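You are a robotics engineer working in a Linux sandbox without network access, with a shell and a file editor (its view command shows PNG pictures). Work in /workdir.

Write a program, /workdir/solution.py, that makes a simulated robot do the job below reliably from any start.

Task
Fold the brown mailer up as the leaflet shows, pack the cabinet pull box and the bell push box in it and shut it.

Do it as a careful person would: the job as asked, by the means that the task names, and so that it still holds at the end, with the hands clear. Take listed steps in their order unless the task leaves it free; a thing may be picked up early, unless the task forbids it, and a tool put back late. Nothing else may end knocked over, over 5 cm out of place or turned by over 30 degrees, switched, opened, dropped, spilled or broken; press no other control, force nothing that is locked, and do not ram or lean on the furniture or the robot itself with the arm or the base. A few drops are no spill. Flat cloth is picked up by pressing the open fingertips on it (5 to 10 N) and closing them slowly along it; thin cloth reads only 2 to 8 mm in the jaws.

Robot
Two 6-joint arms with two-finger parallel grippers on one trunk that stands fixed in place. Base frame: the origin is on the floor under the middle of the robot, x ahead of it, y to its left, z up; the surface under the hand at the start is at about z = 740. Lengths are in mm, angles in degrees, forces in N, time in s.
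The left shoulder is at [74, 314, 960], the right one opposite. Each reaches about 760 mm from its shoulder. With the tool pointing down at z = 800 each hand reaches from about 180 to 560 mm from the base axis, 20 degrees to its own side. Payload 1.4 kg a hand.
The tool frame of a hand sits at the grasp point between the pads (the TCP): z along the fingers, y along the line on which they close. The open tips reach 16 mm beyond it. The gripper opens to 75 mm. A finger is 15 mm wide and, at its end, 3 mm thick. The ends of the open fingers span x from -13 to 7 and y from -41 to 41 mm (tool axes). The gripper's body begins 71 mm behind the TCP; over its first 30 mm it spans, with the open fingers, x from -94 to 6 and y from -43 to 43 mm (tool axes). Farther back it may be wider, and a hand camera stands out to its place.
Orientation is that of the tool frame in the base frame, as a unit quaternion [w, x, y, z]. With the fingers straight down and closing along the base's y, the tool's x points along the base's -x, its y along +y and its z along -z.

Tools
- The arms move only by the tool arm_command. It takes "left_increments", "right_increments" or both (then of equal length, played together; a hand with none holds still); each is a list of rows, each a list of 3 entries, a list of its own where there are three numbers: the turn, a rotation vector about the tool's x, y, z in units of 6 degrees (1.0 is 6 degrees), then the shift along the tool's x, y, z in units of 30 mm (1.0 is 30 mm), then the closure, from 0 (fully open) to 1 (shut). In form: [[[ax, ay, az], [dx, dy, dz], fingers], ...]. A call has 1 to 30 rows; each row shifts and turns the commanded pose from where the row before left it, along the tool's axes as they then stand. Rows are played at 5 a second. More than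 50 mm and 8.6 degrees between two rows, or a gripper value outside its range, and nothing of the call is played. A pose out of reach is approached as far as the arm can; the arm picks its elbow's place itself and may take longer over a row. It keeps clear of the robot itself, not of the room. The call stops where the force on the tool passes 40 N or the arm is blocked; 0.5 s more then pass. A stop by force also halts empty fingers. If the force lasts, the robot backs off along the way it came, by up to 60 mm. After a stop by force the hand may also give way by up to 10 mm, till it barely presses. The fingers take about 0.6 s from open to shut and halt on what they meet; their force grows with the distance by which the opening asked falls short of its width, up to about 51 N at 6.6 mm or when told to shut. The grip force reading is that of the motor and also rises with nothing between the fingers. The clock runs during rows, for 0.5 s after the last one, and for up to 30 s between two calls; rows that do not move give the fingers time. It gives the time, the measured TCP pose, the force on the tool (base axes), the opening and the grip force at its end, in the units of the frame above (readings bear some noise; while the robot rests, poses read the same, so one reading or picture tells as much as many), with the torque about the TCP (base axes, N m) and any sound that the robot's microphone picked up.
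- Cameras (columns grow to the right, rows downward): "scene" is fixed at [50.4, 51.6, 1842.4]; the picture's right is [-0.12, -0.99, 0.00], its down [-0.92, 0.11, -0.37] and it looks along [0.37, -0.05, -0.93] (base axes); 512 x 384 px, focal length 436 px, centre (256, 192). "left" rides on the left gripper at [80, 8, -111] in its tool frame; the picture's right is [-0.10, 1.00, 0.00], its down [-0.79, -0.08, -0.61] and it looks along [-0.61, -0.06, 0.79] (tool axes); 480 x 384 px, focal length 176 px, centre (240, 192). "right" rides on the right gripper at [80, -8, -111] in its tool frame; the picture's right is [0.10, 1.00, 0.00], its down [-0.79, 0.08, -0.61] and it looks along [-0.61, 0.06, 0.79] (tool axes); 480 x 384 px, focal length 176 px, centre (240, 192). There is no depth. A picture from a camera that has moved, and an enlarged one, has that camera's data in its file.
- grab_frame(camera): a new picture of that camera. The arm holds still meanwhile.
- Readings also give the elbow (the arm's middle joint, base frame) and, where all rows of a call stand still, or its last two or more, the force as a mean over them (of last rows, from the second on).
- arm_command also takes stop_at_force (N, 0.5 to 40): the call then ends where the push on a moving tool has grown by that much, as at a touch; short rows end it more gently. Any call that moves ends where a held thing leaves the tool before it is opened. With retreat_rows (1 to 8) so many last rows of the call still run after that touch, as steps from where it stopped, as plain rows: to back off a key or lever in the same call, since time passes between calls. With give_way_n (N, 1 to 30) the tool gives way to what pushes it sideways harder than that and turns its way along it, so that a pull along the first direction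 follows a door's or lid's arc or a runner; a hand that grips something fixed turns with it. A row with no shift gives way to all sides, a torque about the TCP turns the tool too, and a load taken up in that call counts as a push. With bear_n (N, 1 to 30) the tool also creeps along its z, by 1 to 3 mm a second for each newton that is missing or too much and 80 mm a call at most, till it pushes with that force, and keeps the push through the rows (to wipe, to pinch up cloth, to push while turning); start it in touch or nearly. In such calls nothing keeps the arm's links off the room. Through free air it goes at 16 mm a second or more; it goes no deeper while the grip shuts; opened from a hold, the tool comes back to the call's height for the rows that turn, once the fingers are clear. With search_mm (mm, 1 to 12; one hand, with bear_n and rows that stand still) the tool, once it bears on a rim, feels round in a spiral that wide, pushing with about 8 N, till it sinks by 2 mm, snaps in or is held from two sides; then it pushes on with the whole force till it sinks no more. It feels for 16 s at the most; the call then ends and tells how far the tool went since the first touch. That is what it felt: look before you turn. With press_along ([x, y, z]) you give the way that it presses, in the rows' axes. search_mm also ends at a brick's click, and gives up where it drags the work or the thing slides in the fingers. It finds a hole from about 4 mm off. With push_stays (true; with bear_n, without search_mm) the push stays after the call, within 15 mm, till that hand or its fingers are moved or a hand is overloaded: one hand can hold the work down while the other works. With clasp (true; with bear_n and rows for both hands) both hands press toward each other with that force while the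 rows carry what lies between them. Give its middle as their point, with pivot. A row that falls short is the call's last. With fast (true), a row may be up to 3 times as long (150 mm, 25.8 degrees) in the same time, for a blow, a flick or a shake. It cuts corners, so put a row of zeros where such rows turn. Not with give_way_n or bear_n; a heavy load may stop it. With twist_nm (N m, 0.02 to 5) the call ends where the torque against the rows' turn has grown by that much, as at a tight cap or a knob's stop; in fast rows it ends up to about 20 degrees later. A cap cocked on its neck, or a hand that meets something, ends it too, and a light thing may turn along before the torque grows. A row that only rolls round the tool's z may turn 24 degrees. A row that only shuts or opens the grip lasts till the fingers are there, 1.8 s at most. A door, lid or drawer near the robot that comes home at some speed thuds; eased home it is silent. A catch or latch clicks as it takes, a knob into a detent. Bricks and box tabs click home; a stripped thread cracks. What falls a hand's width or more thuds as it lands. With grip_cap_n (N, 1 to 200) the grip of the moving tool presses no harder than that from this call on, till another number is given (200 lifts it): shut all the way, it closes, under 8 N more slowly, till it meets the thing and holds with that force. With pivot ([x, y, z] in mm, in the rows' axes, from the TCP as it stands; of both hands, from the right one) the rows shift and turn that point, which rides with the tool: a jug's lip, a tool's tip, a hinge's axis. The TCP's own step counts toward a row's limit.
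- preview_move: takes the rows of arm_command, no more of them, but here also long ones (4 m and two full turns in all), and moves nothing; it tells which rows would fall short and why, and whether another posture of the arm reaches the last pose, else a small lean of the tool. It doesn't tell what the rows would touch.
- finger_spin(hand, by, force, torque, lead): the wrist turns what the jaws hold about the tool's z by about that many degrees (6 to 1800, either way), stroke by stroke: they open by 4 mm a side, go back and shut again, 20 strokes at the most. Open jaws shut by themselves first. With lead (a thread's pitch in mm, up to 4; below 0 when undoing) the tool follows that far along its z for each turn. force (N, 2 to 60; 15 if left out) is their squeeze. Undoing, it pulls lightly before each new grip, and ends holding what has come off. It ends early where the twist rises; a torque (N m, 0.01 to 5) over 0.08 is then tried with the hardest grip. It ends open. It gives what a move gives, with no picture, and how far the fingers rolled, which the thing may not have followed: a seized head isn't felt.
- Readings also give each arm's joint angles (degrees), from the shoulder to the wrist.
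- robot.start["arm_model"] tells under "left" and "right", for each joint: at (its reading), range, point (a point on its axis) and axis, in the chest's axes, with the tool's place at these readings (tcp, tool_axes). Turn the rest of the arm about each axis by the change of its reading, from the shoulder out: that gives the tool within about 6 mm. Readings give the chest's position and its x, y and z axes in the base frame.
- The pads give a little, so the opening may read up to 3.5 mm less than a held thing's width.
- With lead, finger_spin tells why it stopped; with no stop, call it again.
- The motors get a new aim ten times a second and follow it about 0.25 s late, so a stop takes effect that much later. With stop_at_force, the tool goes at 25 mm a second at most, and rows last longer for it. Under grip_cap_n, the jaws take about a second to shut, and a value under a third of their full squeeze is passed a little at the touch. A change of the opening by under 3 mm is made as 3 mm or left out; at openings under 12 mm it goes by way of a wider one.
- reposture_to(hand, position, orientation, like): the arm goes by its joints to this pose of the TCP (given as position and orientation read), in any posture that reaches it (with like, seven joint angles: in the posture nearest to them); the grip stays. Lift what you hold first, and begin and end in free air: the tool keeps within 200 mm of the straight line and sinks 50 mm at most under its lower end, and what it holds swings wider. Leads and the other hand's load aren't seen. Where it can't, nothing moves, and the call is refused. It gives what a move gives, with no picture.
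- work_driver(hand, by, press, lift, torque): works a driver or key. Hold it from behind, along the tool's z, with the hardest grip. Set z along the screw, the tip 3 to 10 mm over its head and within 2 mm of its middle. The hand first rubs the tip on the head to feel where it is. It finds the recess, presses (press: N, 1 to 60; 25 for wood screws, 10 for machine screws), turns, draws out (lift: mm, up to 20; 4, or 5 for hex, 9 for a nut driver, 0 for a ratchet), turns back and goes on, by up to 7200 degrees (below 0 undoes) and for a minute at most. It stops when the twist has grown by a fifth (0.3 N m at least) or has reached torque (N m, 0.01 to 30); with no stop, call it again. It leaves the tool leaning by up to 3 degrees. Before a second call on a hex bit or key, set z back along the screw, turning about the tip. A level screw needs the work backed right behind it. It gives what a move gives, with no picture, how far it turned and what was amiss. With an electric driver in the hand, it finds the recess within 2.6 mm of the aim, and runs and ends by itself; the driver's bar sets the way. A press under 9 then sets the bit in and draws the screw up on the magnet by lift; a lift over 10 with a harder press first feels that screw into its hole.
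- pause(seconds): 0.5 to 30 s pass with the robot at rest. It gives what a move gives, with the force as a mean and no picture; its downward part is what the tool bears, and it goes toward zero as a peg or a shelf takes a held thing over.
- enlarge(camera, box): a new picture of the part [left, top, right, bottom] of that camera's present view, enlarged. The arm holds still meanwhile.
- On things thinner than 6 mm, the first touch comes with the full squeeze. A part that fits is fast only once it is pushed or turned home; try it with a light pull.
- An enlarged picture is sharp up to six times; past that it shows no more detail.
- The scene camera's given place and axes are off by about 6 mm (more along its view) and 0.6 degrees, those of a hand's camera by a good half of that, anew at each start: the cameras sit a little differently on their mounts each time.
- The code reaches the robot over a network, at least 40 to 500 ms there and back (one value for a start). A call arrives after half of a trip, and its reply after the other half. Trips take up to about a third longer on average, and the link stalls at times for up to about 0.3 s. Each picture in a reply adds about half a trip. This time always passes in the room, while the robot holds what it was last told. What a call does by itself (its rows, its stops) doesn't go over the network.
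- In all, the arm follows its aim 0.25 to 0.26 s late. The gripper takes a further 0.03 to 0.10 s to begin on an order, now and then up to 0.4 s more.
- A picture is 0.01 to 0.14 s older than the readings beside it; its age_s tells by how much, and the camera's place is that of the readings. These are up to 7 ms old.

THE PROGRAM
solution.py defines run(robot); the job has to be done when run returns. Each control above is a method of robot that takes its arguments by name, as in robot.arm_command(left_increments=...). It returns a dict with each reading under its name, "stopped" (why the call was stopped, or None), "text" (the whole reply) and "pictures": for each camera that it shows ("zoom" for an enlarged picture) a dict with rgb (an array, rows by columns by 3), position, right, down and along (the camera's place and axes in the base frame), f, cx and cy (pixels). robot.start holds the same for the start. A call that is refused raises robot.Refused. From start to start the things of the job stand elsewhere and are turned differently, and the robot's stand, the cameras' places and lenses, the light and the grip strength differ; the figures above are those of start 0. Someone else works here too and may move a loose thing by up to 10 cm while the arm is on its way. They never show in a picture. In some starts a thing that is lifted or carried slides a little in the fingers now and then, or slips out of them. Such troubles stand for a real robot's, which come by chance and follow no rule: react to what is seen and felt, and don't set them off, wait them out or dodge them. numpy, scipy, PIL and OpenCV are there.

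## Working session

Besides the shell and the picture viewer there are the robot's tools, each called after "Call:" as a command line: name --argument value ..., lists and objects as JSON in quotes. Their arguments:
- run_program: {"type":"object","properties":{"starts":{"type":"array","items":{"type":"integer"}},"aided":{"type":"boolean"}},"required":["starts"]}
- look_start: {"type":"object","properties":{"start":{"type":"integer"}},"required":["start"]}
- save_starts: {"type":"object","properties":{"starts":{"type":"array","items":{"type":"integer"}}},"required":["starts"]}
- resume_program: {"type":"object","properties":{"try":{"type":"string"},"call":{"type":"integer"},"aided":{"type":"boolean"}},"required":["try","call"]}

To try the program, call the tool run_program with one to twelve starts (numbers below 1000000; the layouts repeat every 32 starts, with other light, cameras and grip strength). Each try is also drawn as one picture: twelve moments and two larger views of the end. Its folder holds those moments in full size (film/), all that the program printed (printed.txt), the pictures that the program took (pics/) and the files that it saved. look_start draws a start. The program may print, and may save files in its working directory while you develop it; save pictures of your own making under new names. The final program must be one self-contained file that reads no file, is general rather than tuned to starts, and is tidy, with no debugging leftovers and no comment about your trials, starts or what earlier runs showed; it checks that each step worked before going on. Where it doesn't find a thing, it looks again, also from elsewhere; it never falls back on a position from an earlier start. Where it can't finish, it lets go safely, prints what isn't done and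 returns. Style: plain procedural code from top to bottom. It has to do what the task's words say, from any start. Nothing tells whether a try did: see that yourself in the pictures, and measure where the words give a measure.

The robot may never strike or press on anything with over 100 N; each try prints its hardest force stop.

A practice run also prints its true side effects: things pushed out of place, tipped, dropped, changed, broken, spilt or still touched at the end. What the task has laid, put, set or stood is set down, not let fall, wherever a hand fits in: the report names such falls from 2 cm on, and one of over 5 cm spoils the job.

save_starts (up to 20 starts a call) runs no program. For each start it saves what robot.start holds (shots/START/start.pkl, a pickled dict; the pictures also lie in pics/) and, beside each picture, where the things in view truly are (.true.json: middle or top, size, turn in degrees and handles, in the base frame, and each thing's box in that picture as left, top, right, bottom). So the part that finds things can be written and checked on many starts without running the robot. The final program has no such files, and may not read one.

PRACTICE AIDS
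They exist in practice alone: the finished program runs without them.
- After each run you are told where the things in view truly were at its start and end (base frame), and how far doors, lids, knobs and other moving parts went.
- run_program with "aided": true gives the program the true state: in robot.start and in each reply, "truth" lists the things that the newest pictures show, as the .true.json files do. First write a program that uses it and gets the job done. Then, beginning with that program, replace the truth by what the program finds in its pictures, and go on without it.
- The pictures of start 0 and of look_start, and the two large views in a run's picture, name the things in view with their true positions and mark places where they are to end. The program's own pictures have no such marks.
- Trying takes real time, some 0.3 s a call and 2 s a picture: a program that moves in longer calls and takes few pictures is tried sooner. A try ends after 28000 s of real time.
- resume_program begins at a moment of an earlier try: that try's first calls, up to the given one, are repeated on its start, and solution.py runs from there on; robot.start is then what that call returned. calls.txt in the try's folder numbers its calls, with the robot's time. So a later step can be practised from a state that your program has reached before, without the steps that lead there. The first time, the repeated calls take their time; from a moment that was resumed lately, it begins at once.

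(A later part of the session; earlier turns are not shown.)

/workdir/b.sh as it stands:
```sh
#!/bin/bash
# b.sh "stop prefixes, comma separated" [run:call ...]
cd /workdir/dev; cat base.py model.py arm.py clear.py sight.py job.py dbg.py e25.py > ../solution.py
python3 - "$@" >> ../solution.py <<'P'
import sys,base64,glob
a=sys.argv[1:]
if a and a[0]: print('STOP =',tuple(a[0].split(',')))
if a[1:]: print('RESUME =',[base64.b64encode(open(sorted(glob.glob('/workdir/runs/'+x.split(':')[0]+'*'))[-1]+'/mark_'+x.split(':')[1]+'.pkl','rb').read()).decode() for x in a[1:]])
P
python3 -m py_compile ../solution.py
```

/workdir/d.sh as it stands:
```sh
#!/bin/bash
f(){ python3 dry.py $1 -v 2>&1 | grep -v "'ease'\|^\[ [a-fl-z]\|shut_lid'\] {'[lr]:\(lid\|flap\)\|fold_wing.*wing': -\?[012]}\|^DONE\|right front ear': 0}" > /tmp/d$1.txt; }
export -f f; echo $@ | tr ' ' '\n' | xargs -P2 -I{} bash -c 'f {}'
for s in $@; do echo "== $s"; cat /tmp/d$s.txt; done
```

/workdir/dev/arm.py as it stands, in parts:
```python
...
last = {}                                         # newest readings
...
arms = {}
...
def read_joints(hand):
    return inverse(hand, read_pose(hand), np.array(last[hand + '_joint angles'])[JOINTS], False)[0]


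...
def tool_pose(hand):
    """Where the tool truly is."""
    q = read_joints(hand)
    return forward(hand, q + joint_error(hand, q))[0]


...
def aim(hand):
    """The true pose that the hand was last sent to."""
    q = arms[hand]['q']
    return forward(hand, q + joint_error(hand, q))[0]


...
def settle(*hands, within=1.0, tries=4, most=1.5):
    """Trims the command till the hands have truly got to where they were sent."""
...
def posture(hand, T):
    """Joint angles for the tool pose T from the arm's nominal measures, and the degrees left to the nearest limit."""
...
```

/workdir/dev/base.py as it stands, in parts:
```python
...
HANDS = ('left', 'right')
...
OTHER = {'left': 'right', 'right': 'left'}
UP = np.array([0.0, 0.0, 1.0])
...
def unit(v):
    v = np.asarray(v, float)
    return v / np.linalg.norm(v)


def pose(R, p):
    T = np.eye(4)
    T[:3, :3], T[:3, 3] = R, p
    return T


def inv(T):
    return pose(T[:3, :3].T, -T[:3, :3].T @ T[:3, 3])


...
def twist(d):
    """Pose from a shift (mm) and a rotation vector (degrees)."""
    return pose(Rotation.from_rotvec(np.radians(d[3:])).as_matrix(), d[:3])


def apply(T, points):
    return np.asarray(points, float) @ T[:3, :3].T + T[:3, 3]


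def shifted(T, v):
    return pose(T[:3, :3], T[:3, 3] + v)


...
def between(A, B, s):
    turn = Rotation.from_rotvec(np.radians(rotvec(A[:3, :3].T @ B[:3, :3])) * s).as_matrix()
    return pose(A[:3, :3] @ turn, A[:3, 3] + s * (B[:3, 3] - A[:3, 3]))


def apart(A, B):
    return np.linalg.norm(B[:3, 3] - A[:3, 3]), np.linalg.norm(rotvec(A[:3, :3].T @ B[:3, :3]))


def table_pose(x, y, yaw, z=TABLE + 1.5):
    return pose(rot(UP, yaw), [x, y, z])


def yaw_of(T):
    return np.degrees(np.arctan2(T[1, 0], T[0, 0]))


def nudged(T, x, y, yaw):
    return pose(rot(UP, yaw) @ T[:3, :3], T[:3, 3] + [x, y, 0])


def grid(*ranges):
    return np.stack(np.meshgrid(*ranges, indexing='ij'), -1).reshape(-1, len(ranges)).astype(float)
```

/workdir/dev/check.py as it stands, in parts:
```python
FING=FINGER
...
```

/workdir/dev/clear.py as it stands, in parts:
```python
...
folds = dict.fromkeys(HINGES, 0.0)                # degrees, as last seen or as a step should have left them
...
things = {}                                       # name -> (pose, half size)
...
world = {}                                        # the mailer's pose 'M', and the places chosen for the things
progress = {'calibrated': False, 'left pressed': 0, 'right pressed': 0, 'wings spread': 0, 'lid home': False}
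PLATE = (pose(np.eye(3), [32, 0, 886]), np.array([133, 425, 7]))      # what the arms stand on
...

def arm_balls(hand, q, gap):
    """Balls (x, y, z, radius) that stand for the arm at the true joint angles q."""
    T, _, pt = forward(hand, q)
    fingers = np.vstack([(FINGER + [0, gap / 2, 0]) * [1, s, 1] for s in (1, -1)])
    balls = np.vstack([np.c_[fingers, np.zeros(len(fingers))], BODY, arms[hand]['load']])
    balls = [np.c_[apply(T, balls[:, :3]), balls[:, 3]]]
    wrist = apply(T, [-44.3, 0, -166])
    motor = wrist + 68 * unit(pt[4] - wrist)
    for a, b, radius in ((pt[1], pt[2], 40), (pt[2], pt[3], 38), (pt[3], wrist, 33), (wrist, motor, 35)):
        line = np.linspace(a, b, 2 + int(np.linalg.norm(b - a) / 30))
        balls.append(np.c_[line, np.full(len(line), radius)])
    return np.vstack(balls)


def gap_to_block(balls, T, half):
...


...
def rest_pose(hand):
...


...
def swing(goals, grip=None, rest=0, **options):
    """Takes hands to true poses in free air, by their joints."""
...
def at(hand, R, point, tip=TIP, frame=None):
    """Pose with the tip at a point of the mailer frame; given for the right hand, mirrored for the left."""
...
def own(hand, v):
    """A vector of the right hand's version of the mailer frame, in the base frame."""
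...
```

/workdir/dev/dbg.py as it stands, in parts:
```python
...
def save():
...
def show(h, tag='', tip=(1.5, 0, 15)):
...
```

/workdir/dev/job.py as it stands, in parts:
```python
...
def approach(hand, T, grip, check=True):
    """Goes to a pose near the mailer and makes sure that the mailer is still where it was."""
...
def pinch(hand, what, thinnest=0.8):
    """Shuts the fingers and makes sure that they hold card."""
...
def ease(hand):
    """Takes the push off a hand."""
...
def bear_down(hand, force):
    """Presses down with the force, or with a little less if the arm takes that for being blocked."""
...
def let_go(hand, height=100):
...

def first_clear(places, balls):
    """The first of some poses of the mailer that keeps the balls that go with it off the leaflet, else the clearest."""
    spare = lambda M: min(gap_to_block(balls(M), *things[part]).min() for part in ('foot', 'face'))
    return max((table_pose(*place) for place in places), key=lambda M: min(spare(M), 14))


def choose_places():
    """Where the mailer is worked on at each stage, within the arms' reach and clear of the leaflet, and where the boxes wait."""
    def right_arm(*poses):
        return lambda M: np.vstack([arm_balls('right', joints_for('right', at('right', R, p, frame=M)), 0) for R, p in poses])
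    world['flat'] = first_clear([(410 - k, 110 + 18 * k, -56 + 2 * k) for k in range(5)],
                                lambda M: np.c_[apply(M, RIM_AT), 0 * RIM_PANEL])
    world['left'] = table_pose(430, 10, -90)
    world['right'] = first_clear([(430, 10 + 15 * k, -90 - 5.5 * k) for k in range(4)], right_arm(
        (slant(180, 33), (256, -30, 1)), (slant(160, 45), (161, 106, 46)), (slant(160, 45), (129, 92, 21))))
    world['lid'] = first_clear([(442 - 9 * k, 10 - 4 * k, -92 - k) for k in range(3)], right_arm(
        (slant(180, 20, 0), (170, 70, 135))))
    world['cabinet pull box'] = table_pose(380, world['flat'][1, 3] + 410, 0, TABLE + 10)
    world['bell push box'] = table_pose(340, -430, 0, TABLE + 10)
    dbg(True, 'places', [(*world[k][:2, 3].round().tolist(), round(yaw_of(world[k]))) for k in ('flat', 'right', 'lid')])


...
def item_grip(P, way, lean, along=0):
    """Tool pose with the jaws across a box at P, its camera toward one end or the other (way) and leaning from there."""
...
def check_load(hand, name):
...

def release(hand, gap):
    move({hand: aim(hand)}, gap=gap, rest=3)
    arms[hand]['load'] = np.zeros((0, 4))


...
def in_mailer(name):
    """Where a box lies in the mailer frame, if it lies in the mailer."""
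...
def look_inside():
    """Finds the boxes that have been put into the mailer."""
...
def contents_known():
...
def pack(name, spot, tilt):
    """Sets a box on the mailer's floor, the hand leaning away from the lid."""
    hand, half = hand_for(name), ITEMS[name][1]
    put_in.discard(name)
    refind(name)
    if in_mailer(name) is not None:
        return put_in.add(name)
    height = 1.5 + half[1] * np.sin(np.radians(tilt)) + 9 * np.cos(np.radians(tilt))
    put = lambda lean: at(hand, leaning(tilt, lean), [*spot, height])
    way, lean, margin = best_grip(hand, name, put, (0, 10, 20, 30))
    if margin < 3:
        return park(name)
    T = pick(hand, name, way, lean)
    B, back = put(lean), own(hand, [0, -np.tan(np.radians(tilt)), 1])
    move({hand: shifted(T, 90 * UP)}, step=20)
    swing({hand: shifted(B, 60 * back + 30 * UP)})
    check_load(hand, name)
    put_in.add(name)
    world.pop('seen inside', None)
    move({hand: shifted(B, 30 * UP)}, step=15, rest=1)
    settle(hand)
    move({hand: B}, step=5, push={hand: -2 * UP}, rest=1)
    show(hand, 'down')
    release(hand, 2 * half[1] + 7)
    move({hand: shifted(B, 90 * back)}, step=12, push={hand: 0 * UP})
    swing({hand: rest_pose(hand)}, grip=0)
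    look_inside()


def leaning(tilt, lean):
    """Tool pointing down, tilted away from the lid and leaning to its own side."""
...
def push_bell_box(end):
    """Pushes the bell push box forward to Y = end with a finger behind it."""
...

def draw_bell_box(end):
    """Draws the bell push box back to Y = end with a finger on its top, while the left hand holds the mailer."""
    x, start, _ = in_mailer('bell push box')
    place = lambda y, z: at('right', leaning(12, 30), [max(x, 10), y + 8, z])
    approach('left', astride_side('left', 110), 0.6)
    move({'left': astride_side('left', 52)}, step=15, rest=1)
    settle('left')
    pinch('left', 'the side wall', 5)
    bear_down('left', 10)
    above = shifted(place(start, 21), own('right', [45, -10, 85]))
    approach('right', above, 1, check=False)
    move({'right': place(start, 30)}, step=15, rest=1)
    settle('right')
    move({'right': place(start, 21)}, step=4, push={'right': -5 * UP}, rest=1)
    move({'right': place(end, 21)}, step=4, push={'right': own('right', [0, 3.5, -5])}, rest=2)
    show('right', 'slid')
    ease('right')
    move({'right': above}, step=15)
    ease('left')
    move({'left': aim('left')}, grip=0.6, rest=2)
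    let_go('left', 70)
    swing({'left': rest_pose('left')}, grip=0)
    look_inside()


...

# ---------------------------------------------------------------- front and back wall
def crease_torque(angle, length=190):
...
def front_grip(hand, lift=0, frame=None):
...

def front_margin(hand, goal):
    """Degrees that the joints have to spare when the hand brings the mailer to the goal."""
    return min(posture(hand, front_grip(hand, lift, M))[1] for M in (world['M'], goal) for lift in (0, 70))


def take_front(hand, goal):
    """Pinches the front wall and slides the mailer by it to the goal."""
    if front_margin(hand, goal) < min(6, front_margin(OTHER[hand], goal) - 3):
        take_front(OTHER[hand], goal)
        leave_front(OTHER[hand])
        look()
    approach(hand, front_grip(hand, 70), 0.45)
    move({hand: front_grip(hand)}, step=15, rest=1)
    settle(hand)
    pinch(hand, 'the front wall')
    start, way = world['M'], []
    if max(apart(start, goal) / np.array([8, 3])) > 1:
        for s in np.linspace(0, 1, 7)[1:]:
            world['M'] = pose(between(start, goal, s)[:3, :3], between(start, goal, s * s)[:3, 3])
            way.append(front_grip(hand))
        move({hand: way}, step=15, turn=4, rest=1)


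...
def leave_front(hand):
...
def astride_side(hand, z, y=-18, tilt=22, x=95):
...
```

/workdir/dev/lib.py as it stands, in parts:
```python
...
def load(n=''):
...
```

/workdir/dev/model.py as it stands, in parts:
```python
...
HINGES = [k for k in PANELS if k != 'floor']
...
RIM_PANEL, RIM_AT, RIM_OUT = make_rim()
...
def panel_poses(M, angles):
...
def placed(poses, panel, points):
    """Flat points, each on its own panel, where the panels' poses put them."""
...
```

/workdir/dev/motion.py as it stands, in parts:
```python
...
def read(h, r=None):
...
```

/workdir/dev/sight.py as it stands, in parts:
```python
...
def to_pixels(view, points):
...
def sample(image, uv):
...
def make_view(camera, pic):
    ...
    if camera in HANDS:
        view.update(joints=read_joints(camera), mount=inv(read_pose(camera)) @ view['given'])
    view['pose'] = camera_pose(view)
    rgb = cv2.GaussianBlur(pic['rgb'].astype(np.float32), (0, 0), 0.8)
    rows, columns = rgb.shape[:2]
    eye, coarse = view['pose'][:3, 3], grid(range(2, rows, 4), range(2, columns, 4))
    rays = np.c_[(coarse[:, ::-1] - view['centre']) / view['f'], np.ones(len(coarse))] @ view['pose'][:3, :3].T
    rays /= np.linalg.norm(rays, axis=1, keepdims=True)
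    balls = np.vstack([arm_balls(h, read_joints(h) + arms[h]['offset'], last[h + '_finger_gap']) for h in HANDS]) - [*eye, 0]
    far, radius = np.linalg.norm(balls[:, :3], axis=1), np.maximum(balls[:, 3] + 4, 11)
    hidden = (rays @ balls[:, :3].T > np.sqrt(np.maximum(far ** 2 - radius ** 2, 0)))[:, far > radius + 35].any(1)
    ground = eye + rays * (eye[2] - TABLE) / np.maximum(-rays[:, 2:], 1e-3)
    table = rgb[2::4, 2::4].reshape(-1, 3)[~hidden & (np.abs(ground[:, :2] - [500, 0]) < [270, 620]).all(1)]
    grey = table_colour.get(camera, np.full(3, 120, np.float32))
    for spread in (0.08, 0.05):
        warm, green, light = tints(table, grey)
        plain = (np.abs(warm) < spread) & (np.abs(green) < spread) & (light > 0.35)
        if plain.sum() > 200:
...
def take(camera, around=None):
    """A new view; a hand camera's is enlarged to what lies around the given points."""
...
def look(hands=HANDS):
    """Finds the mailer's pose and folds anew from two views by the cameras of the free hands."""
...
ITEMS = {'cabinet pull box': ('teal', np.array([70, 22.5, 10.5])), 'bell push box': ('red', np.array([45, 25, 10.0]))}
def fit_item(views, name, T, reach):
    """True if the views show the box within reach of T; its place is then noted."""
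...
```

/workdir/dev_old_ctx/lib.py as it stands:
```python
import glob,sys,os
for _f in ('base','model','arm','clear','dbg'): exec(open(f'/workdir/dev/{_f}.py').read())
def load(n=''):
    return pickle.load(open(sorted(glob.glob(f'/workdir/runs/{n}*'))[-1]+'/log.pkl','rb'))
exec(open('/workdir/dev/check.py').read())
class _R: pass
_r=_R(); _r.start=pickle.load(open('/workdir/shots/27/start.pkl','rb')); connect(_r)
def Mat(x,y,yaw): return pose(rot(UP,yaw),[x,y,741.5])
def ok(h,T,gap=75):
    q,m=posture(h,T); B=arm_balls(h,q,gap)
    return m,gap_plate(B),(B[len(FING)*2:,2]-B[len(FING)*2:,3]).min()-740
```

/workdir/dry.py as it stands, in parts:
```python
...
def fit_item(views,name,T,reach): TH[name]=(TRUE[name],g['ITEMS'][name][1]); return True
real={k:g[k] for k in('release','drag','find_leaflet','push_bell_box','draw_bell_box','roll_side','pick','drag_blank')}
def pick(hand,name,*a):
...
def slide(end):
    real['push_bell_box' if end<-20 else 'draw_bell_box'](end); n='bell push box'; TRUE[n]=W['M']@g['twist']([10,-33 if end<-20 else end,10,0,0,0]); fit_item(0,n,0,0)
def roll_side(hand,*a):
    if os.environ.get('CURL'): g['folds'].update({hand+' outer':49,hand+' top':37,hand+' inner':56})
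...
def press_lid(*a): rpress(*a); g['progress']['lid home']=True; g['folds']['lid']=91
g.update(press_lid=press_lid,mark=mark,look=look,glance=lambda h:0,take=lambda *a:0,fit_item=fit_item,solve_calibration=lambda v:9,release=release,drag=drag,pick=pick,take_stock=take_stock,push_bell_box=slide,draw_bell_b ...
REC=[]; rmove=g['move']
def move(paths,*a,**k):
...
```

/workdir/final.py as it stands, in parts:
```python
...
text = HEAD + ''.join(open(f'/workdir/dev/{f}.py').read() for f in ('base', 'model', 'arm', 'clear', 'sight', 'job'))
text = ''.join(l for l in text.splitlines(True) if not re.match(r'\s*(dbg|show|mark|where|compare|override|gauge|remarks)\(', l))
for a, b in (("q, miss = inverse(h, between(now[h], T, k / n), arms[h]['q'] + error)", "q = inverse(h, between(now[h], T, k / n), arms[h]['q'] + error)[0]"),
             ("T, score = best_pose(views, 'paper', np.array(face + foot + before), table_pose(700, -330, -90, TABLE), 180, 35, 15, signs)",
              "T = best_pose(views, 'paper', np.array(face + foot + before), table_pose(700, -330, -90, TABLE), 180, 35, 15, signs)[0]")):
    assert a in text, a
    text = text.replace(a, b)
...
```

View /workdir/pics/s.png

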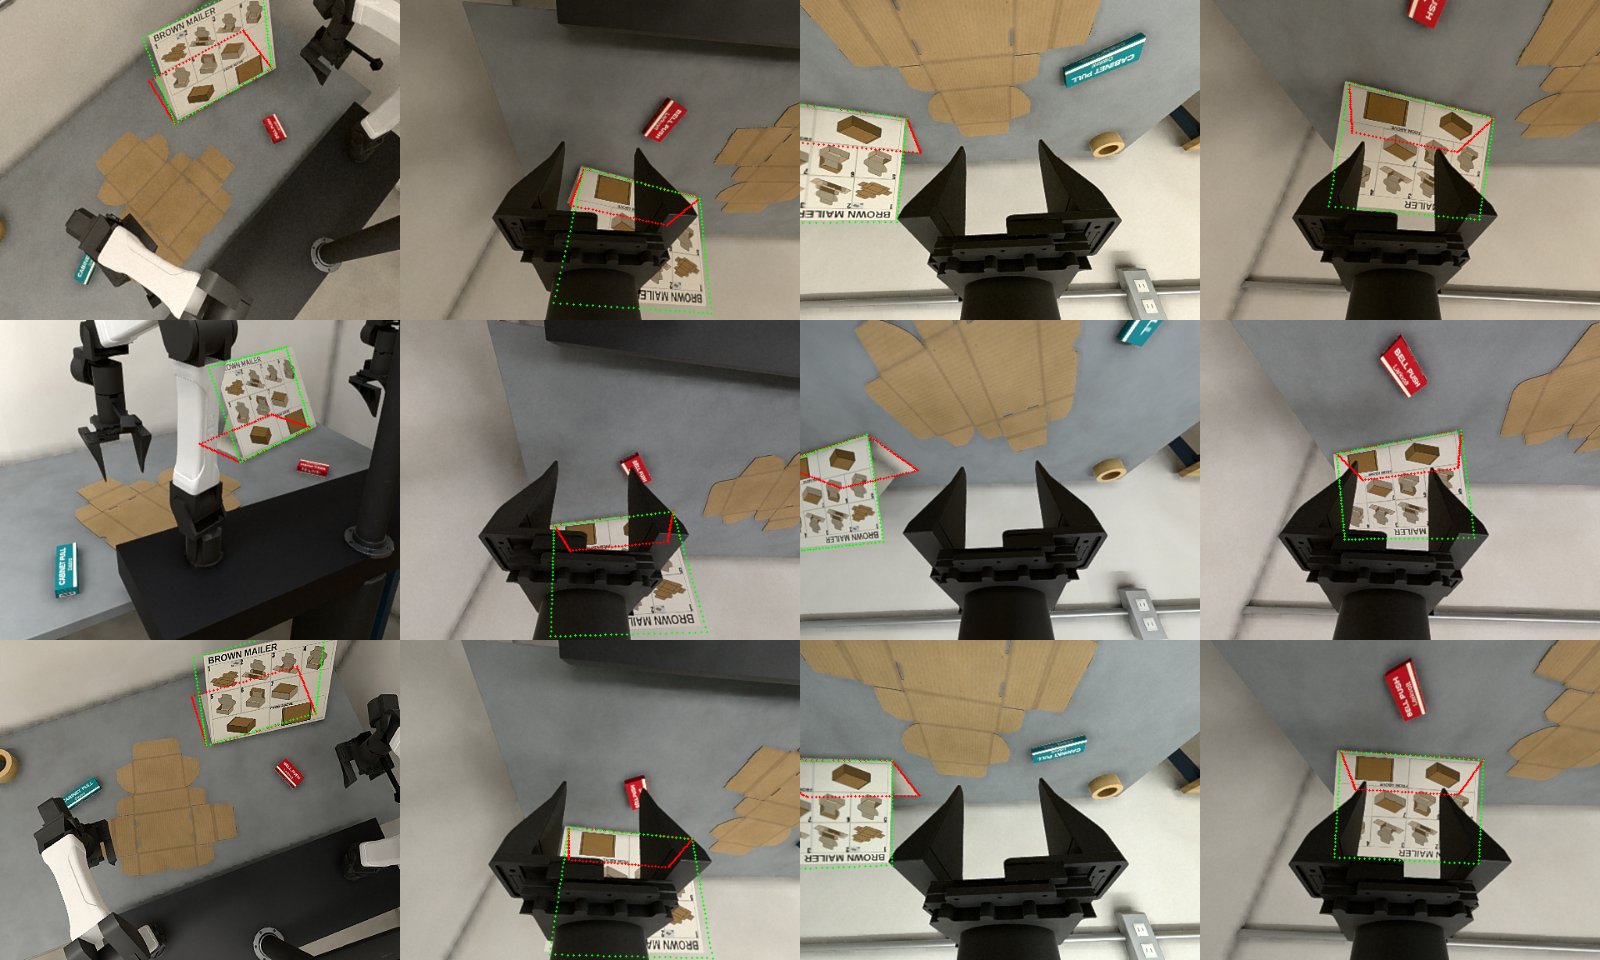

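```bash
cd /workdir && cp dev/leaflets.json dev/leaflets_scene.json && python3 - <<'P'
import json,glob,re
import numpy as np
L=json.load(open('dev/leaflets.json')); rows={}
for f in sorted(glob.glob('runs/0[56]*/trace.txt')):
    s=int(re.search(r'start(\d+)',f).group(1)); m=re.findall(r'leaflet \[\s*(-?\d+)\.\s+(-?\d+)\.\] (-?\d+) ([\d.]+)',open(f).read())
    if len(m)>=2: rows.setdefault(s%32,[]).append([float(v) for v in m[-1][:3]])
for k,v in rows.items(): L[str(k)]=np.median(v,0).round().tolist()
json.dump(L,open('dev/leaflets.json','w'))
P
cat > /tmp/sw.py <<'P'
exec(open('/workdir/dev/lib.py').read()); exec(open('/workdir/dev/job.py').read())
import json
dbg=lambda *a:0
L=json.load(open('/workdir/dev/leaflets.json'))
def gap(M):
    rim=placed(panel_poses(M,folds),RIM_PANEL,RIM_AT); b=np.c_[rim,0*RIM_PANEL]
    return min(gap_to_block(b,*things[p]).min() for p in('foot','face'))
def way(start,goal,aside,delay):
    away=unit((start-things['foot'][0])[:3,3]*[1,1,0]); first=shifted(start,aside*away)
    return [first]+[pose(between(first,goal,s)[:3,:3],between(first,goal,s**delay)[:3,3]) for s in np.linspace(0,1,13)[1:]]
for k in range(32):
    T=table_pose(*L[str(k)],740); things.clear(); things.update(foot=(T,np.array([210,97,3])),face=(T@twist([0,-20,133,-29.5,0,0]),np.array([210,4,153])))
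    for h in HINGES: folds[h]=0
    choose_places(); g0=gap(world['flat'])
    folds.update(front=92,back=72); folds['left front ear']=folds['right front ear']=-43
    start=nudged(world['flat'],9,0,1); out=[]
    for a,d in ((0,2),(15,3),(30,4),(45,5),(60,6)):
        W=way(start,world['right'],a,d)
        out.append('%3.0f(%2.0f,%2.0f)'%(min(map(gap,W[1:])),*[min(posture(h,front_grip(h,0,M))[1] for M in W) for h in HANDS]))
    if min(map(gap,way(start,world['right'],0,2)))<40: print(k,[(*world[p][:2,3].round().astype(int).tolist(),round(yaw_of(world[p]))) for p in('flat','right','lid')],'flat %.0f right %.0f left %.0f lid %.0f |'%(g0,gap(world['right']),gap(world['left']),gap(world['lid'])),*out)
P
python3 /tmp/sw.py
```

```text
0 [(410, 110, -56), (430, 25, -96), (442, 10, -92)] flat 52 right 73 left 59 lid 53 |  25(46,23)  46(43,22)  64(40,21)  73(37,20)  73(35,18)
2 [(410, 110, -56), (430, 10, -90), (442, 10, -92)] flat 45 right 127 left 127 lid 120 |  41(46,23)  51(43,23)  62(40,23)  74(36,23)  86(33,22)
3 [(410, 110, -56), (430, 10, -90), (442, 10, -92)] flat 20 right 104 left 104 lid 98 |  16(46,23)  26(43,24)  37(39,24)  47(36,24)  58(33,24)
5 [(410, 110, -56), (430, 10, -90), (442, 10, -92)] flat 50 right 113 left 113 lid 109 |  45(46,23)  56(43,23)  67(40,22)  79(37,22)  91(34,21)
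8 [(406, 182, -48), (430, 55, -106), (433, 6, -93)] flat 4 right 81 left 18 lid 25 |   0(36,-6)   6(36,-8)  23(34,-10)  36(32,-13)  51(29,-16)
9 [(410, 110, -56), (430, 10, -90), (442, 10, -92)] flat 20 right 109 left 109 lid 101 |  16(46,23)  26(43,24)  35(40,23)  45(36,23)  57(33,23)
12 [(410, 110, -56), (430, 10, -90), (442, 10, -92)] flat 50 right 129 left 129 lid 122 |  46(46,23)  57(43,23)  69(40,23)  81(37,22)  95(34,21)
13 [(410, 110, -56), (430, 10, -90), (442, 10, -92)] flat 39 right 127 left 127 lid 119 |  35(46,23)  45(43,24)  55(39,24)  65(36,24)  75(33,24)
14 [(410, 110, -56), (430, 10, -90), (442, 10, -92)] flat 31 right 119 left 119 lid 111 |  27(46,23)  38(43,23)  51(40,23)  65(36,23)  79(33,22)
23 [(407, 164, -50), (430, 25, -96), (442, 10, -92)] flat 24 right 81 left 69 lid 62 |   2(40, 2)  23(37, 0)  40(35,-1)  56(32,-3)  72(30,-6)
30 [(409, 128, -54), (430, 10, -90), (442, 10, -92)] flat 24 right 48 left 48 lid 39 |   0(44,16)  11(41,16)  30(38,15)  47(35,14)  48(32,12)
31 [(410, 110, -56), (430, 55, -106), (442, 10, -92)] flat 26 right 59 left 5 lid 0 |   3(36,23)  23(36,22)  41(36,20)  59(36,18)  59(35,16)
```

```bash
cd /workdir && ls runs/068_start231/pics | grep png | tr '\n' ' ' | sed 's/.png//g' | cut -c1100-; echo; cat runs/068_start231/printed.txt; grep -h "bell true\|cabi true" runs/06[01]*/trace.txt | awk '{print}' | grep -v "err" | head -2; for r in runs/06[01]*; do echo -n "${r:5} "; awk '/^\[pack/{p=1} /^\[shut/{exit} p&&/in box/{print}' $r/trace.txt | sed 's/.*\(bell\|cabi\) true.*in box \[\([^]]*\)\].*/\1 \2/' | awk '{x=$2+0;y=$3+0; if (x>-75&&x<75&&y>-50&&y<50) printf "%s(%d,%d) ",substr($1,1,1),x,y}'; echo; done
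```

```text
 811_right 847_zoom 848_zoom 851_right 858_zoom 859_zoom 862_right 870_zoom 871_zoom 874_right 881_zoom 882_zoom 885_right 892_zoom 893_zoom 896_right 904_zoom 905_zoom 908_right 915_zoom 916_zoom 919_right 926_zoom 927_zoom 930_right 944_zoom 945_zoom 

The right hand keeps its command: it found no way there; nothing moved
Trying again to shut the lid: stopped in row 14 (right hand): the force on the tool passed its limit at 45 N (the readings are from after the stop); the commanded pose is now the measured one
Stopped: can't shut the lid. Not done: shutting the lid
060_start128 b(12,-5) b(11,-26) b(11,-24) b(11,-24) c(0,34) b(11,-34) c(-3,35) b(2,-13) 
060_start130 b(12,-4) b(11,-29) b(11,-28) b(11,-28) c(4,31) b(12,-31) c(4,35) b(9,-12) 
060_start133 b(13,-5) b(12,-23) b(12,-22) b(12,-22) c(1,33) b(11,-36) c(2,35) b(7,-16) 
060_start135 b(13,-3) b(10,-28) b(10,-28) b(10,-28) c(5,34) b(12,-31) c(0,35) b(6,-12) 
060_start136 b(8,-3) b(7,-26) b(7,-22) b(7,-22) c(3,34) b(6,-29) c(2,32) b(3,-15) 
060_start138 
060_start140 
060_start147 b(14,-6) b(13,-27) b(13,-24) b(13,-24) c(1,31) b(13,-34) c(-2,35) b(6,-12) 
060_start151 b(12,-5) b(12,-28) b(11,-26) b(11,-26) c(6,36) b(12,-30) c(3,35) b(2,-12) 
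060_start152 
060_start158 b(12,0) b(10,-26) b(10,-25) b(10,-25) c(4,34) b(11,-30) c(2,37) b(5,-11) 
060_start159 b(13,-3) b(14,-29) b(13,-26) b(13,-26) c(2,31) b(14,-32) c(1,36) b(7,-11) 
061_start160 b(15,-4) b(14,-24) b(14,-22) b(14,-22) c(3,36) b(12,-32) c(-2,33) b(4,-15) 
061_start165 b(12,-8) b(9,-28) b(9,-28) b(9,-28) c(5,31) b(10,-35) c(2,35) b(0,-13) 
061_start166 b(8,-6) b(6,-29) b(7,-25) b(7,-25) c(5,33) b(8,-31) c(3,36) b(-1,-12) 
061_start168 b(12,-2) b(9,-27) b(9,-27) b(9,-27) c(3,32) b(10,-28) c(4,34) b(3,-13) 
061_start169 b(7,-3) b(6,-27) b(7,-23) b(7,-23) c(4,32) b(6,-29) c(3,36) b(2,-12) 
061_start170 b(8,-3) b(9,-30) b(9,-28) b(9,-28) c(11,35) b(11,-30) c(6,33) b(6,-20) 
061_start172 b(9,-3) b(4,-29) b(4,-27) b(4,-27) c(4,35) b(6,-29) c(0,35) b(-1,-14) 
061_start177 b(12,-3) b(10,-25) b(11,-22) b(11,-22) c(6,34) b(10,-31) c(4,36) b(6,-12) 
061_start179 b(10,-4) b(10,-28) b(10,-25) b(10,-25) c(1,30) b(11,-29) c(0,37) b(4,-10) 
061_start184 b(13,-4) b(11,-23) b(11,-21) b(11,-21) c(2,34) b(12,-31) c(1,34) b(7,-13) 
061_start189 b(9,-2) b(9,-25) b(9,-21) b(9,-21) c(2,34) b(8,-27) c(1,35) b(4,-12) 
061_start190 b(9,-5) b(7,-28) b(7,-27) b(7,-27) c(4,33) b(8,-30) c(2,36) b(2,-12) 
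```

```bash
cd /workdir && ls runs/068_start231/pics | grep png | tr '\n' ' ' | sed 's/.png//g' | cut -c700-1110; python3 - <<'P'
from PIL import Image, ImageDraw
import glob,os
d='runs/068_start231/pics/'
names=[os.path.basename(f)[:-4] for f in sorted(glob.glob(d+'*.png'))]
i=[k for k,n in enumerate(names) if n.endswith('right') and k+1<len(names) and names[k+1].endswith('right') and int(n[:3])>500][0]
sel=names[i:i+11]+names[-1:]
W,H=400,320
S=Image.new('RGB',(W*4,H*3))
for i,n in enumerate(sel):
    im=Image.open(d+n+'.png').convert('RGB').resize((W,H)); ImageDraw.Draw(im).text((4,4),n,fill=(255,0,0)); S.paste(im,((i%4)*W,(i//4)*H))
S.save('/tmp/s.png')
P
```

```text
m 435_zoom 438_right 467_zoom 468_zoom 471_right 484_zoom 485_zoom 488_left 542_zoom 543_zoom 546_right 599_zoom 600_zoom 603_right 605_right 624_right 626_zoom 627_zoom 630_right 642_right 644_zoom 645_zoom 649_left 651_left 671_right 673_zoom 674_zoom 678_left 701_right 703_zoom 704_zoom 707_right 720_zoom 722_zoom 743_zoom 745_zoom 779_zoom 781_zoom 793_zoom 794_zoom 797_right 807_zoom 808_zoom 811_right 
```

View /tmp/s.png

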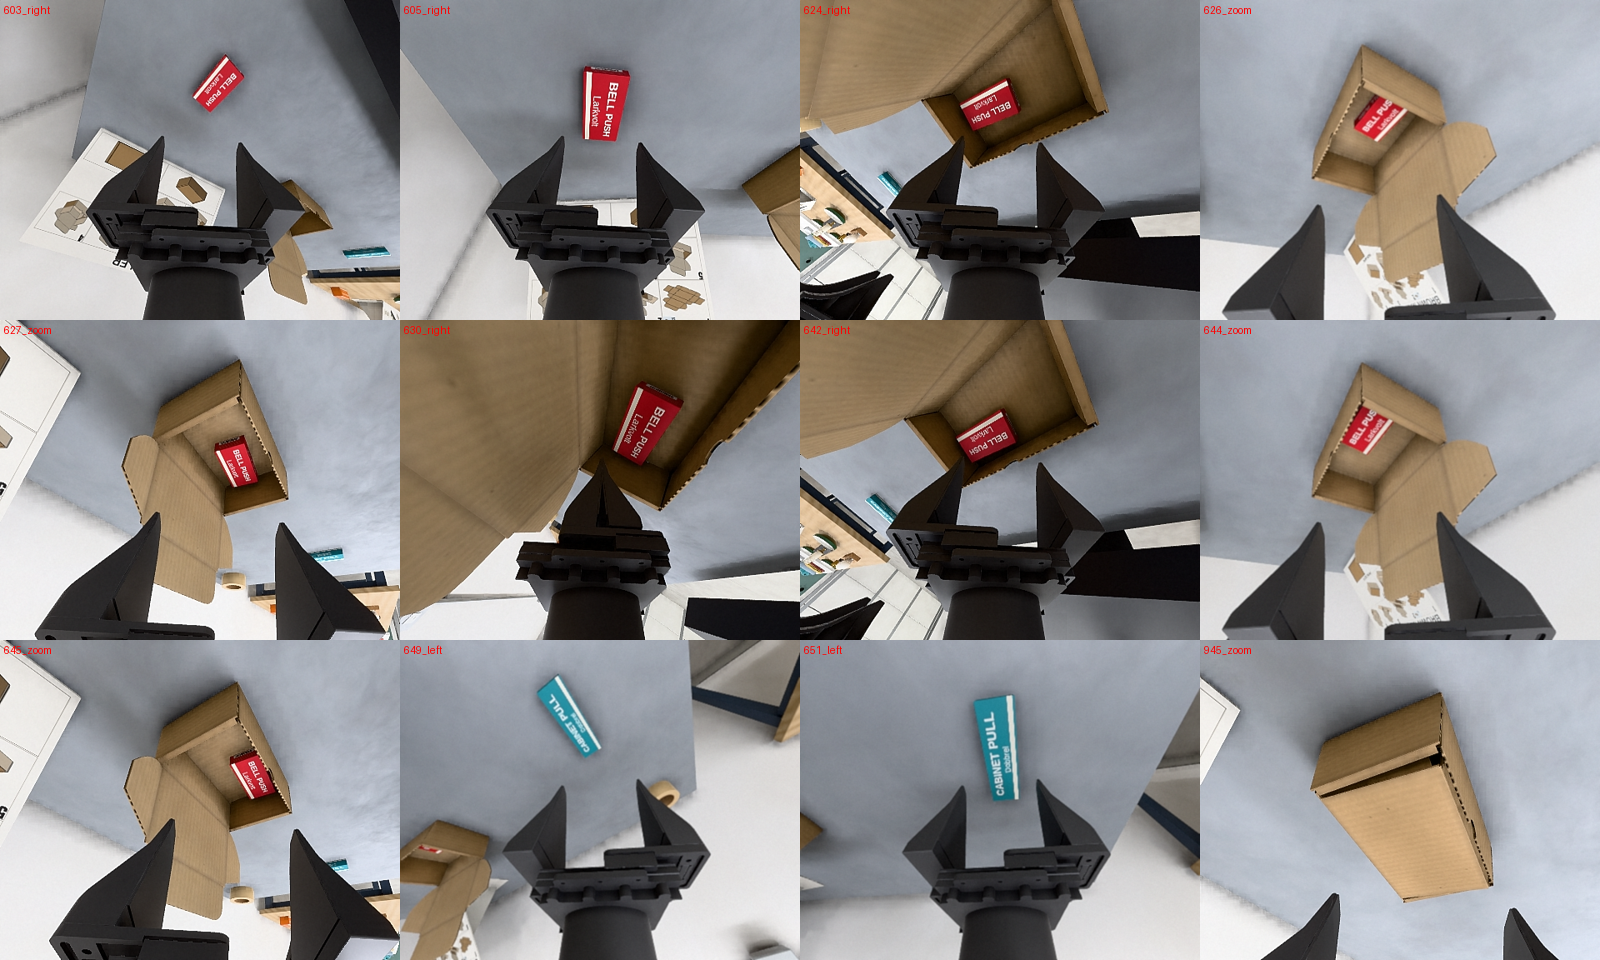

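```bash
cd /workdir && python3 - <<'P'
from PIL import Image, ImageDraw
d='runs/068_start231/pics/'
sel=['671_right','701_right','704_zoom','745_zoom','779_zoom','781_zoom','793_zoom','794_zoom']
W,H=400,320
S=Image.new('RGB',(W*4,H*2))
for i,n in enumerate(sel):
    im=Image.open(d+n+'.png').convert('RGB').resize((W,H)); ImageDraw.Draw(im).text((4,4),n,fill=(255,0,0)); S.paste(im,((i%4)*W,(i//4)*H))
S.save('/tmp/s.png')
P
```

```text
(no output)
```

View /tmp/s.png

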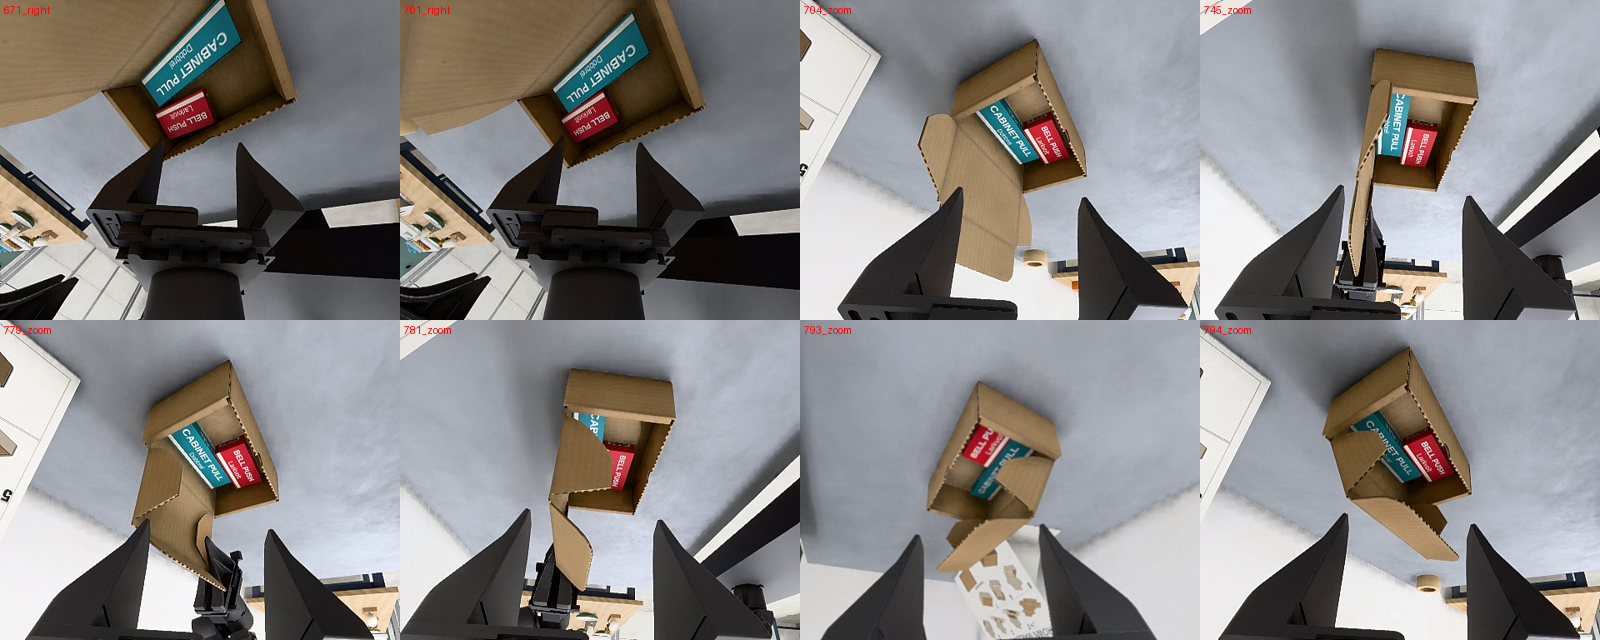

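```bash
cd /workdir && python3 - <<'P'
import re
p='dev/job.py'; t=open(p).read()
def sub(a,b):
    global t
    assert t.count(a)==1,(t.count(a),a); t=t.replace(a,b)
sub('''def first_clear(places, balls):
    """The first of some poses of the mailer that keeps the balls that go with it off the leaflet, else the clearest."""
    spare = lambda M: min(gap_to_block(balls(M), *things[part]).min() for part in ('foot', 'face'))
    return max((table_pose(*place) for place in places), key=lambda M: min(spare(M), 14))
''','''def gap_to_leaflet(balls):
    return min(gap_to_block(balls, *things[part]).min() for part in ('foot', 'face'))


def rim_balls(M):
    """The mailer's edges at M, as it is folded now."""
    return np.c_[placed(panel_poses(M, folds), RIM_PANEL, RIM_AT), 0 * RIM_PANEL]


def first_clear(places, balls):
    """The first of some poses of the mailer that keeps the balls that go with it off the leaflet, else the clearest."""
    return max((table_pose(*place) for place in places), key=lambda M: min(gap_to_leaflet(balls(M)), 14))


def clear_way(goal):
    """Poses by which the mailer slides to the goal; it turns early, and first draws back if it would sweep the leaflet."""
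    away = unit((world['M'] - things['foot'][0])[:3, 3] * [1, 1, 0])

    def way(back):
        start = shifted(world['M'], back * away)
        return [pose(between(start, goal, s)[:3, :3], between(start, goal, s ** (2 + back / 15))[:3, 3])
                for s in np.linspace(0, 1, 13)]
    spare = lambda poses: min(22, *(gap_to_leaflet(rim_balls(M)) for M in poses[1:]))
    return max(map(way, (0, 15, 30, 45)), key=lambda poses: spare(poses) // 2)[::2]
''')
sub('''    world['flat'] = first_clear([(410 - k, 110 + 18 * k, -56 + 2 * k) for k in range(5)],
                                lambda M: np.c_[apply(M, RIM_AT), 0 * RIM_PANEL])
''','''    world['flat'] = first_clear([(410 - k, 110 + 18 * k, -56 + 2 * k) for k in range(5)], rim_balls)
''')
sub('''def front_margin(hand, goal):
    """Degrees that the joints have to spare when the hand brings the mailer to the goal."""
    return min(posture(hand, front_grip(hand, lift, M))[1] for M in (world['M'], goal) for lift in (0, 70))
''','''def front_margin(hand, way):
    """Degrees that the joints have to spare when the hand slides the mailer along the way."""
    grips = [front_grip(hand, 70, M) for M in (world['M'], way[-1])] + [front_grip(hand, 0, M) for M in (world['M'], *way)]
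    return min(posture(hand, T)[1] for T in grips)
''')
sub('''    if front_margin(hand, goal) < min(6, front_margin(OTHER[hand], goal) - 3):
        take_front(OTHER[hand], goal)
        leave_front(OTHER[hand])
        look()
    approach''','''    way = clear_way(goal)
    if front_margin(hand, way) < min(6, front_margin(OTHER[hand], way) - 3):
        take_front(OTHER[hand], goal)
        leave_front(OTHER[hand])
        look()
        way = clear_way(goal)
    approach''')
sub('''    start, way = world['M'], []
    if max(apart(start, goal) / np.array([8, 3])) > 1:
        for s in np.linspace(0, 1, 7)[1:]:
            world['M'] = pose(between(start, goal, s)[:3, :3], between(start, goal, s * s)[:3, 3])
            way.append(front_grip(hand))
        move({hand: way}, step=15, turn=4, rest=1)
''','''    if max(apart(world['M'], goal) / np.array([8, 3])) > 1:
        dbg(True, 'way', hand, apart(world['M'], way[0])[0], min(gap_to_leaflet(rim_balls(M)) for M in way))
        world['M'] = goal
        move({hand: [front_grip(hand, 0, M) for M in way]}, step=15, turn=4, rest=1)
''')
sub('''def release(hand, gap):''','''def slide_in_grip(hand, name, lean):
    """How far a held box has slid along its length, seen by the hand's camera, as a shift in the base frame."""
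    colour, half = ITEMS[name]
    view, P = take(hand), tool_pose(hand) @ inv(item_grip(np.eye(4), 0, lean))
    top = grid(np.linspace(-1, 1, 41), np.linspace(-0.6, 0.6, 5), [1]) * half
    slides = np.arange(-40.0, 41)
    shown = sample(view[colour], to_pixels(view, apply(P, top + slides[:, None, None] * [1, 0, 0]))).mean(1)
    best = slides[shown > shown.max() - 0.02].mean() * (shown.max() > 0.3)
    dbg(True, 'slid', name, best, round(shown.max(), 2), shown[::8].round(2).tolist())
    return best * P[:3, 0]


def release(hand, gap):''')
sub('''    swing({hand: shifted(B, 60 * back + 30 * UP)})
    check_load(hand, name)
''','''    swing({hand: shifted(B, 60 * back + 30 * UP)}, rest=2)
    check_load(hand, name)
    slid = slide_in_grip(hand, name, lean) * [1, 1, 0]
    B = shifted(B, -slid / max(1, np.linalg.norm(slid) / 25))
    move({hand: shifted(B, 60 * back + 30 * UP)}, step=15)
''')
a=t.index('def draw_bell_box(end):'); b=t.index('# ---------------------------------------------------------------- front and back wall')
t=t[:a]+'''def draw_box(name, end, tilt, off):
    """Draws a box to the end (X, Y) with a finger on its top, off its middle in Y, while the left hand holds the mailer."""
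    start = in_mailer(name)[:2]
    spot = np.array([min(max(start[0], 10), start[0] + 33), start[1] + off, 21])
    pull = np.array([*(end - start), 0])
    place = lambda shift: at('right', leaning(tilt, 30), spot + shift)
    approach('left', astride_side('left', 110), 0.6)
    move({'left': astride_side('left', 52)}, step=15, rest=1)
    settle('left')
    pinch('left', 'the side wall', 5)
    bear_down('left', 10)
    above = place([45, -10 - 2 * (tilt - 12), 85])
    approach('right', above, 1, check=False)
    move({'right': place(9 * UP)}, step=15, rest=1)
    settle('right')
    progress['boxes drawn'] += 1
    move({'right': place(0)}, step=4, push={'right': -5 * UP}, rest=1)
    move({'right': place(pull)}, step=4, push={'right': own('right', 3.5 * unit(pull) - 5 * UP)}, rest=2)
    show('right', 'slid')
    ease('right')
    move({'right': above}, step=15)
    ease('left')
    move({'left': aim('left')}, grip=0.6, rest=2)
    let_go('left', 70)
    swing({'left': rest_pose('left')}, grip=0)
    look_inside()


def in_the_way(name):
    """True if a box in the mailer lies where a wing or the tuck flap has to go."""
    x, y, _ = in_mailer(name)
    return abs(x) > {'bell push box': 22, 'cabinet pull box': 8}[name] + progress['boxes drawn'] or y < -23


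def packed():
    return contents_known() and all(in_mailer(name) is not None and not in_the_way(name) for name in ITEMS)


def pack_boxes():
    """Does what the packing needs next: the boxes go in side by side and leave room for the wings and the flap."""
    bell, cabinet = in_mailer('bell push box'), in_mailer('cabinet pull box')
    if not contents_known():
        look_inside()
    elif bell is None:
        pack('bell push box', (10, 0), 10)
    elif cabinet is None and bell[1] > -17:
        push_bell_box(-24)
    elif cabinet is None:
        pack('cabinet pull box', (0, 32), 24)
    elif in_the_way('cabinet pull box'):
        draw_box('cabinet pull box', (0, max(cabinet[1], 32)), 26, 0)
    else:
        draw_box('bell push box', (10, -13), 12, 8)


'''+t[b:]
open(p,'w').write(t)

p='dev/clear.py'; t=open(p).read()
sub("progress = {'calibrated': False, 'left pressed': 0, 'right pressed': 0, 'wings spread': 0, 'lid home': False}",
    "progress = dict.fromkeys(['calibrated', 'left pressed', 'right pressed', 'boxes drawn', 'wings spread', 'lid home'], 0)")
sub('''def arm_balls(hand, q, gap):
    """Balls (x, y, z, radius) that stand for the arm at the true joint angles q."""''','''def arm_balls(hand, q, gap, laden=True):
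    """Balls (x, y, z, radius) that stand for the arm at the true joint angles q, and for what it carries."""''')
sub("BODY, arms[hand]['load']])","BODY] + [arms[hand]['load']] * laden)")
open(p,'w').write(t)
p='dev/sight.py'; t=open(p).read()
sub("""    balls = np.vstack([arm_balls(h, read_joints(h) + arms[h]['offset'], last[h + '_finger_gap']) for h in HANDS]) - [*eye, 0]
""","""    balls = np.vstack([arm_balls(h, read_joints(h) + arms[h]['offset'], last[h + '_finger_gap'], False) for h in HANDS])
    balls -= [*eye, 0]
""")
open(p,'w').write(t)

p='dry.py'; t=open(p).read()
sub("'push_bell_box','draw_bell_box'","'push_bell_box','draw_box'")
sub("""    real['push_bell_box' if end<-20 else 'draw_bell_box'](end); n='bell push box'; TRUE[n]=W['M']@g['twist']([10,-33 if end<-20 else end,10,0,0,0]); fit_item(0,n,0,0)
""","""    real['push_bell_box'](end); n='bell push box'; TRUE[n]=W['M']@g['twist']([g['in_mailer'](n)[0],-33,10,0,0,0]); fit_item(0,n,0,0)
def draw_box(n,end,*a):
    real['draw_box'](n,end,*a); TRUE[n]=W['M']@g['twist']([*end,10,0,0,0]); fit_item(0,n,0,0)
SLID=float(os.environ.get('SLID',0))
def slide_in_grip(h,n,lean): return W['M'][:3,0]*SLID*(1 if 'bell' in n else 0.7)
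""")
sub("draw_bell_box=slide","draw_box=draw_box,slide_in_grip=slide_in_grip")
open(p,'w').write(t)
P
./b.sh "" && time ./d.sh 8 30 23 31 2>&1 | cut -c1-190 | tail -70
```

```text
dry ok, t= 1233.7 calls 531
== 30
   places [(409.0, 128.0, -54), (430.0, 10.0, -90), (442.0, 10.0, -92)]
   park cabinet pull box 180 0 31
   park bell push box 180 0 40
   drag [402. 180.] -111 [-120.  -92.] [120.  92.] 72
   drag [405. 134.] -61 [-120.   92.] [203.   0.] 18
   drag [409. 128.] -54 [-120.   92.] [120. -92.] -30
[ get a hold on the lid 234
   !! route right -5 106 22
   way right 29.999999999999982 38.37769732790356
   way right 0.0 39.98106277313708
  !! shut the lid ['tuck_lid', 'shut_lid', 'shut_mailer'] {'l:lid': -1}
  !! shut the lid ['tuck_lid', 'shut_lid', 'shut_mailer'] {'l:lid': -2}
  !! shut the lid ['tuck_lid', 'shut_lid', 'shut_mailer'] {'l:lid': -4}
  !! shut the lid ['tuck_lid', 'shut_lid', 'shut_mailer'] {'l:lid': -5}
  !! shut the lid ['tuck_lid', 'shut_lid', 'shut_mailer'] {'l:lid': -6}
  !! shut the lid ['tuck_lid', 'shut_lid', 'shut_mailer'] {'l:lid': -6}
  !! shut the lid ['tuck_lid', 'shut_lid', 'shut_mailer'] {'l:lid': -4}
  !! shut the lid ['tuck_lid', 'shut_lid', 'shut_mailer'] {'l:lid': -2}
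dry ok, t= 1201.1 calls 529
== 23
   places [(407.0, 164.0, -50), (430.0, 25.0, -96), (442.0, 10.0, -92)]
   park cabinet pull box 0 0 0
   park cabinet pull box 0 0 27
   park bell push box 0 0 38
   drag [406. 165.] -51 [-120.   92.] [203.   0.] 65
[ get a hold on the lid 236
   !! route right -2 106 22
98   !! raise the back wall ['raise_back', 'make_walls'] arms,plate,jl,jr [494.   3.   3.  19.]  
   way right 14.99999999999999 30.257242134773215
   way right 0.0 70.66714719227001
   way left 0.0 70.66942616437052
   way right 0.0 70.66714719227001
   way right 0.0 70.667163859398
   way right 0.0 74.36406337198694
   way right 0.0 65.73474060472626
  !! shut the lid ['tuck_lid', 'shut_lid', 'shut_mailer'] {'l:lid': -1}
  !! shut the lid ['tuck_lid', 'shut_lid', 'shut_mailer'] {'l:lid': -2}
  !! shut the lid ['tuck_lid', 'shut_lid', 'shut_mailer'] {'l:lid': -4}
  !! shut the lid ['tuck_lid', 'shut_lid', 'shut_mailer'] {'l:lid': -5}
  !! shut the lid ['tuck_lid', 'shut_lid', 'shut_mailer'] {'l:lid': -6}
  !! shut the lid ['tuck_lid', 'shut_lid', 'shut_mailer'] {'l:lid': -6}
  !! shut the lid ['tuck_lid', 'shut_lid', 'shut_mailer'] {'l:lid': -4}
  !! shut the lid ['tuck_lid', 'shut_lid', 'shut_mailer'] {'l:lid': -2}
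dry ok, t= 1236.9 calls 537
== 31
   places [(410.0, 110.0, -56), (430.0, 55.0, -106), (442.0, 10.0, -92)]
   park cabinet pull box 180 12 37
   park bell push box 0 0 39
   drag [405. 119.] -67 [-120.   92.] [203.   0.] -18
   drag [410. 110.] -56 [-120.   92.] [120. -92.] -29
[ get a hold on the lid 215
   !! route right -7 106 19
   way right 15.000000000000002 31.17779319903201
   way right 0.0 5.227340065467839
   way left 29.999999999999986 25.038691074979106
   way right 0.0 19.875744299781488
   way right 0.0 19.875755893872615
   way right 0.0 52.562186296270674
   way right 0.0 45.3652753327285
  !! shut the lid ['tuck_lid', 'shut_lid', 'shut_mailer'] {'l:lid': -1}
  !! shut the lid ['tuck_lid', 'shut_lid', 'shut_mailer'] {'l:lid': -2}
  !! shut the lid ['tuck_lid', 'shut_lid', 'shut_mailer'] {'l:lid': -4}
  !! shut the lid ['tuck_lid', 'shut_lid', 'shut_mailer'] {'l:lid': -5}
  !! shut the lid ['tuck_lid', 'shut_lid', 'shut_mailer'] {'l:lid': -6}
  !! shut the lid ['tuck_lid', 'shut_lid', 'shut_mailer'] {'l:lid': -6}
  !! shut the lid ['tuck_lid', 'shut_lid', 'shut_mailer'] {'l:lid': -4}
  !! shut the lid ['tuck_lid', 'shut_lid', 'shut_mailer'] {'l:lid': -2}
dry ok, t= 1216.8 calls 534
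real	1m1.308s
user	1m59.609s
sys	0m0.605s
```

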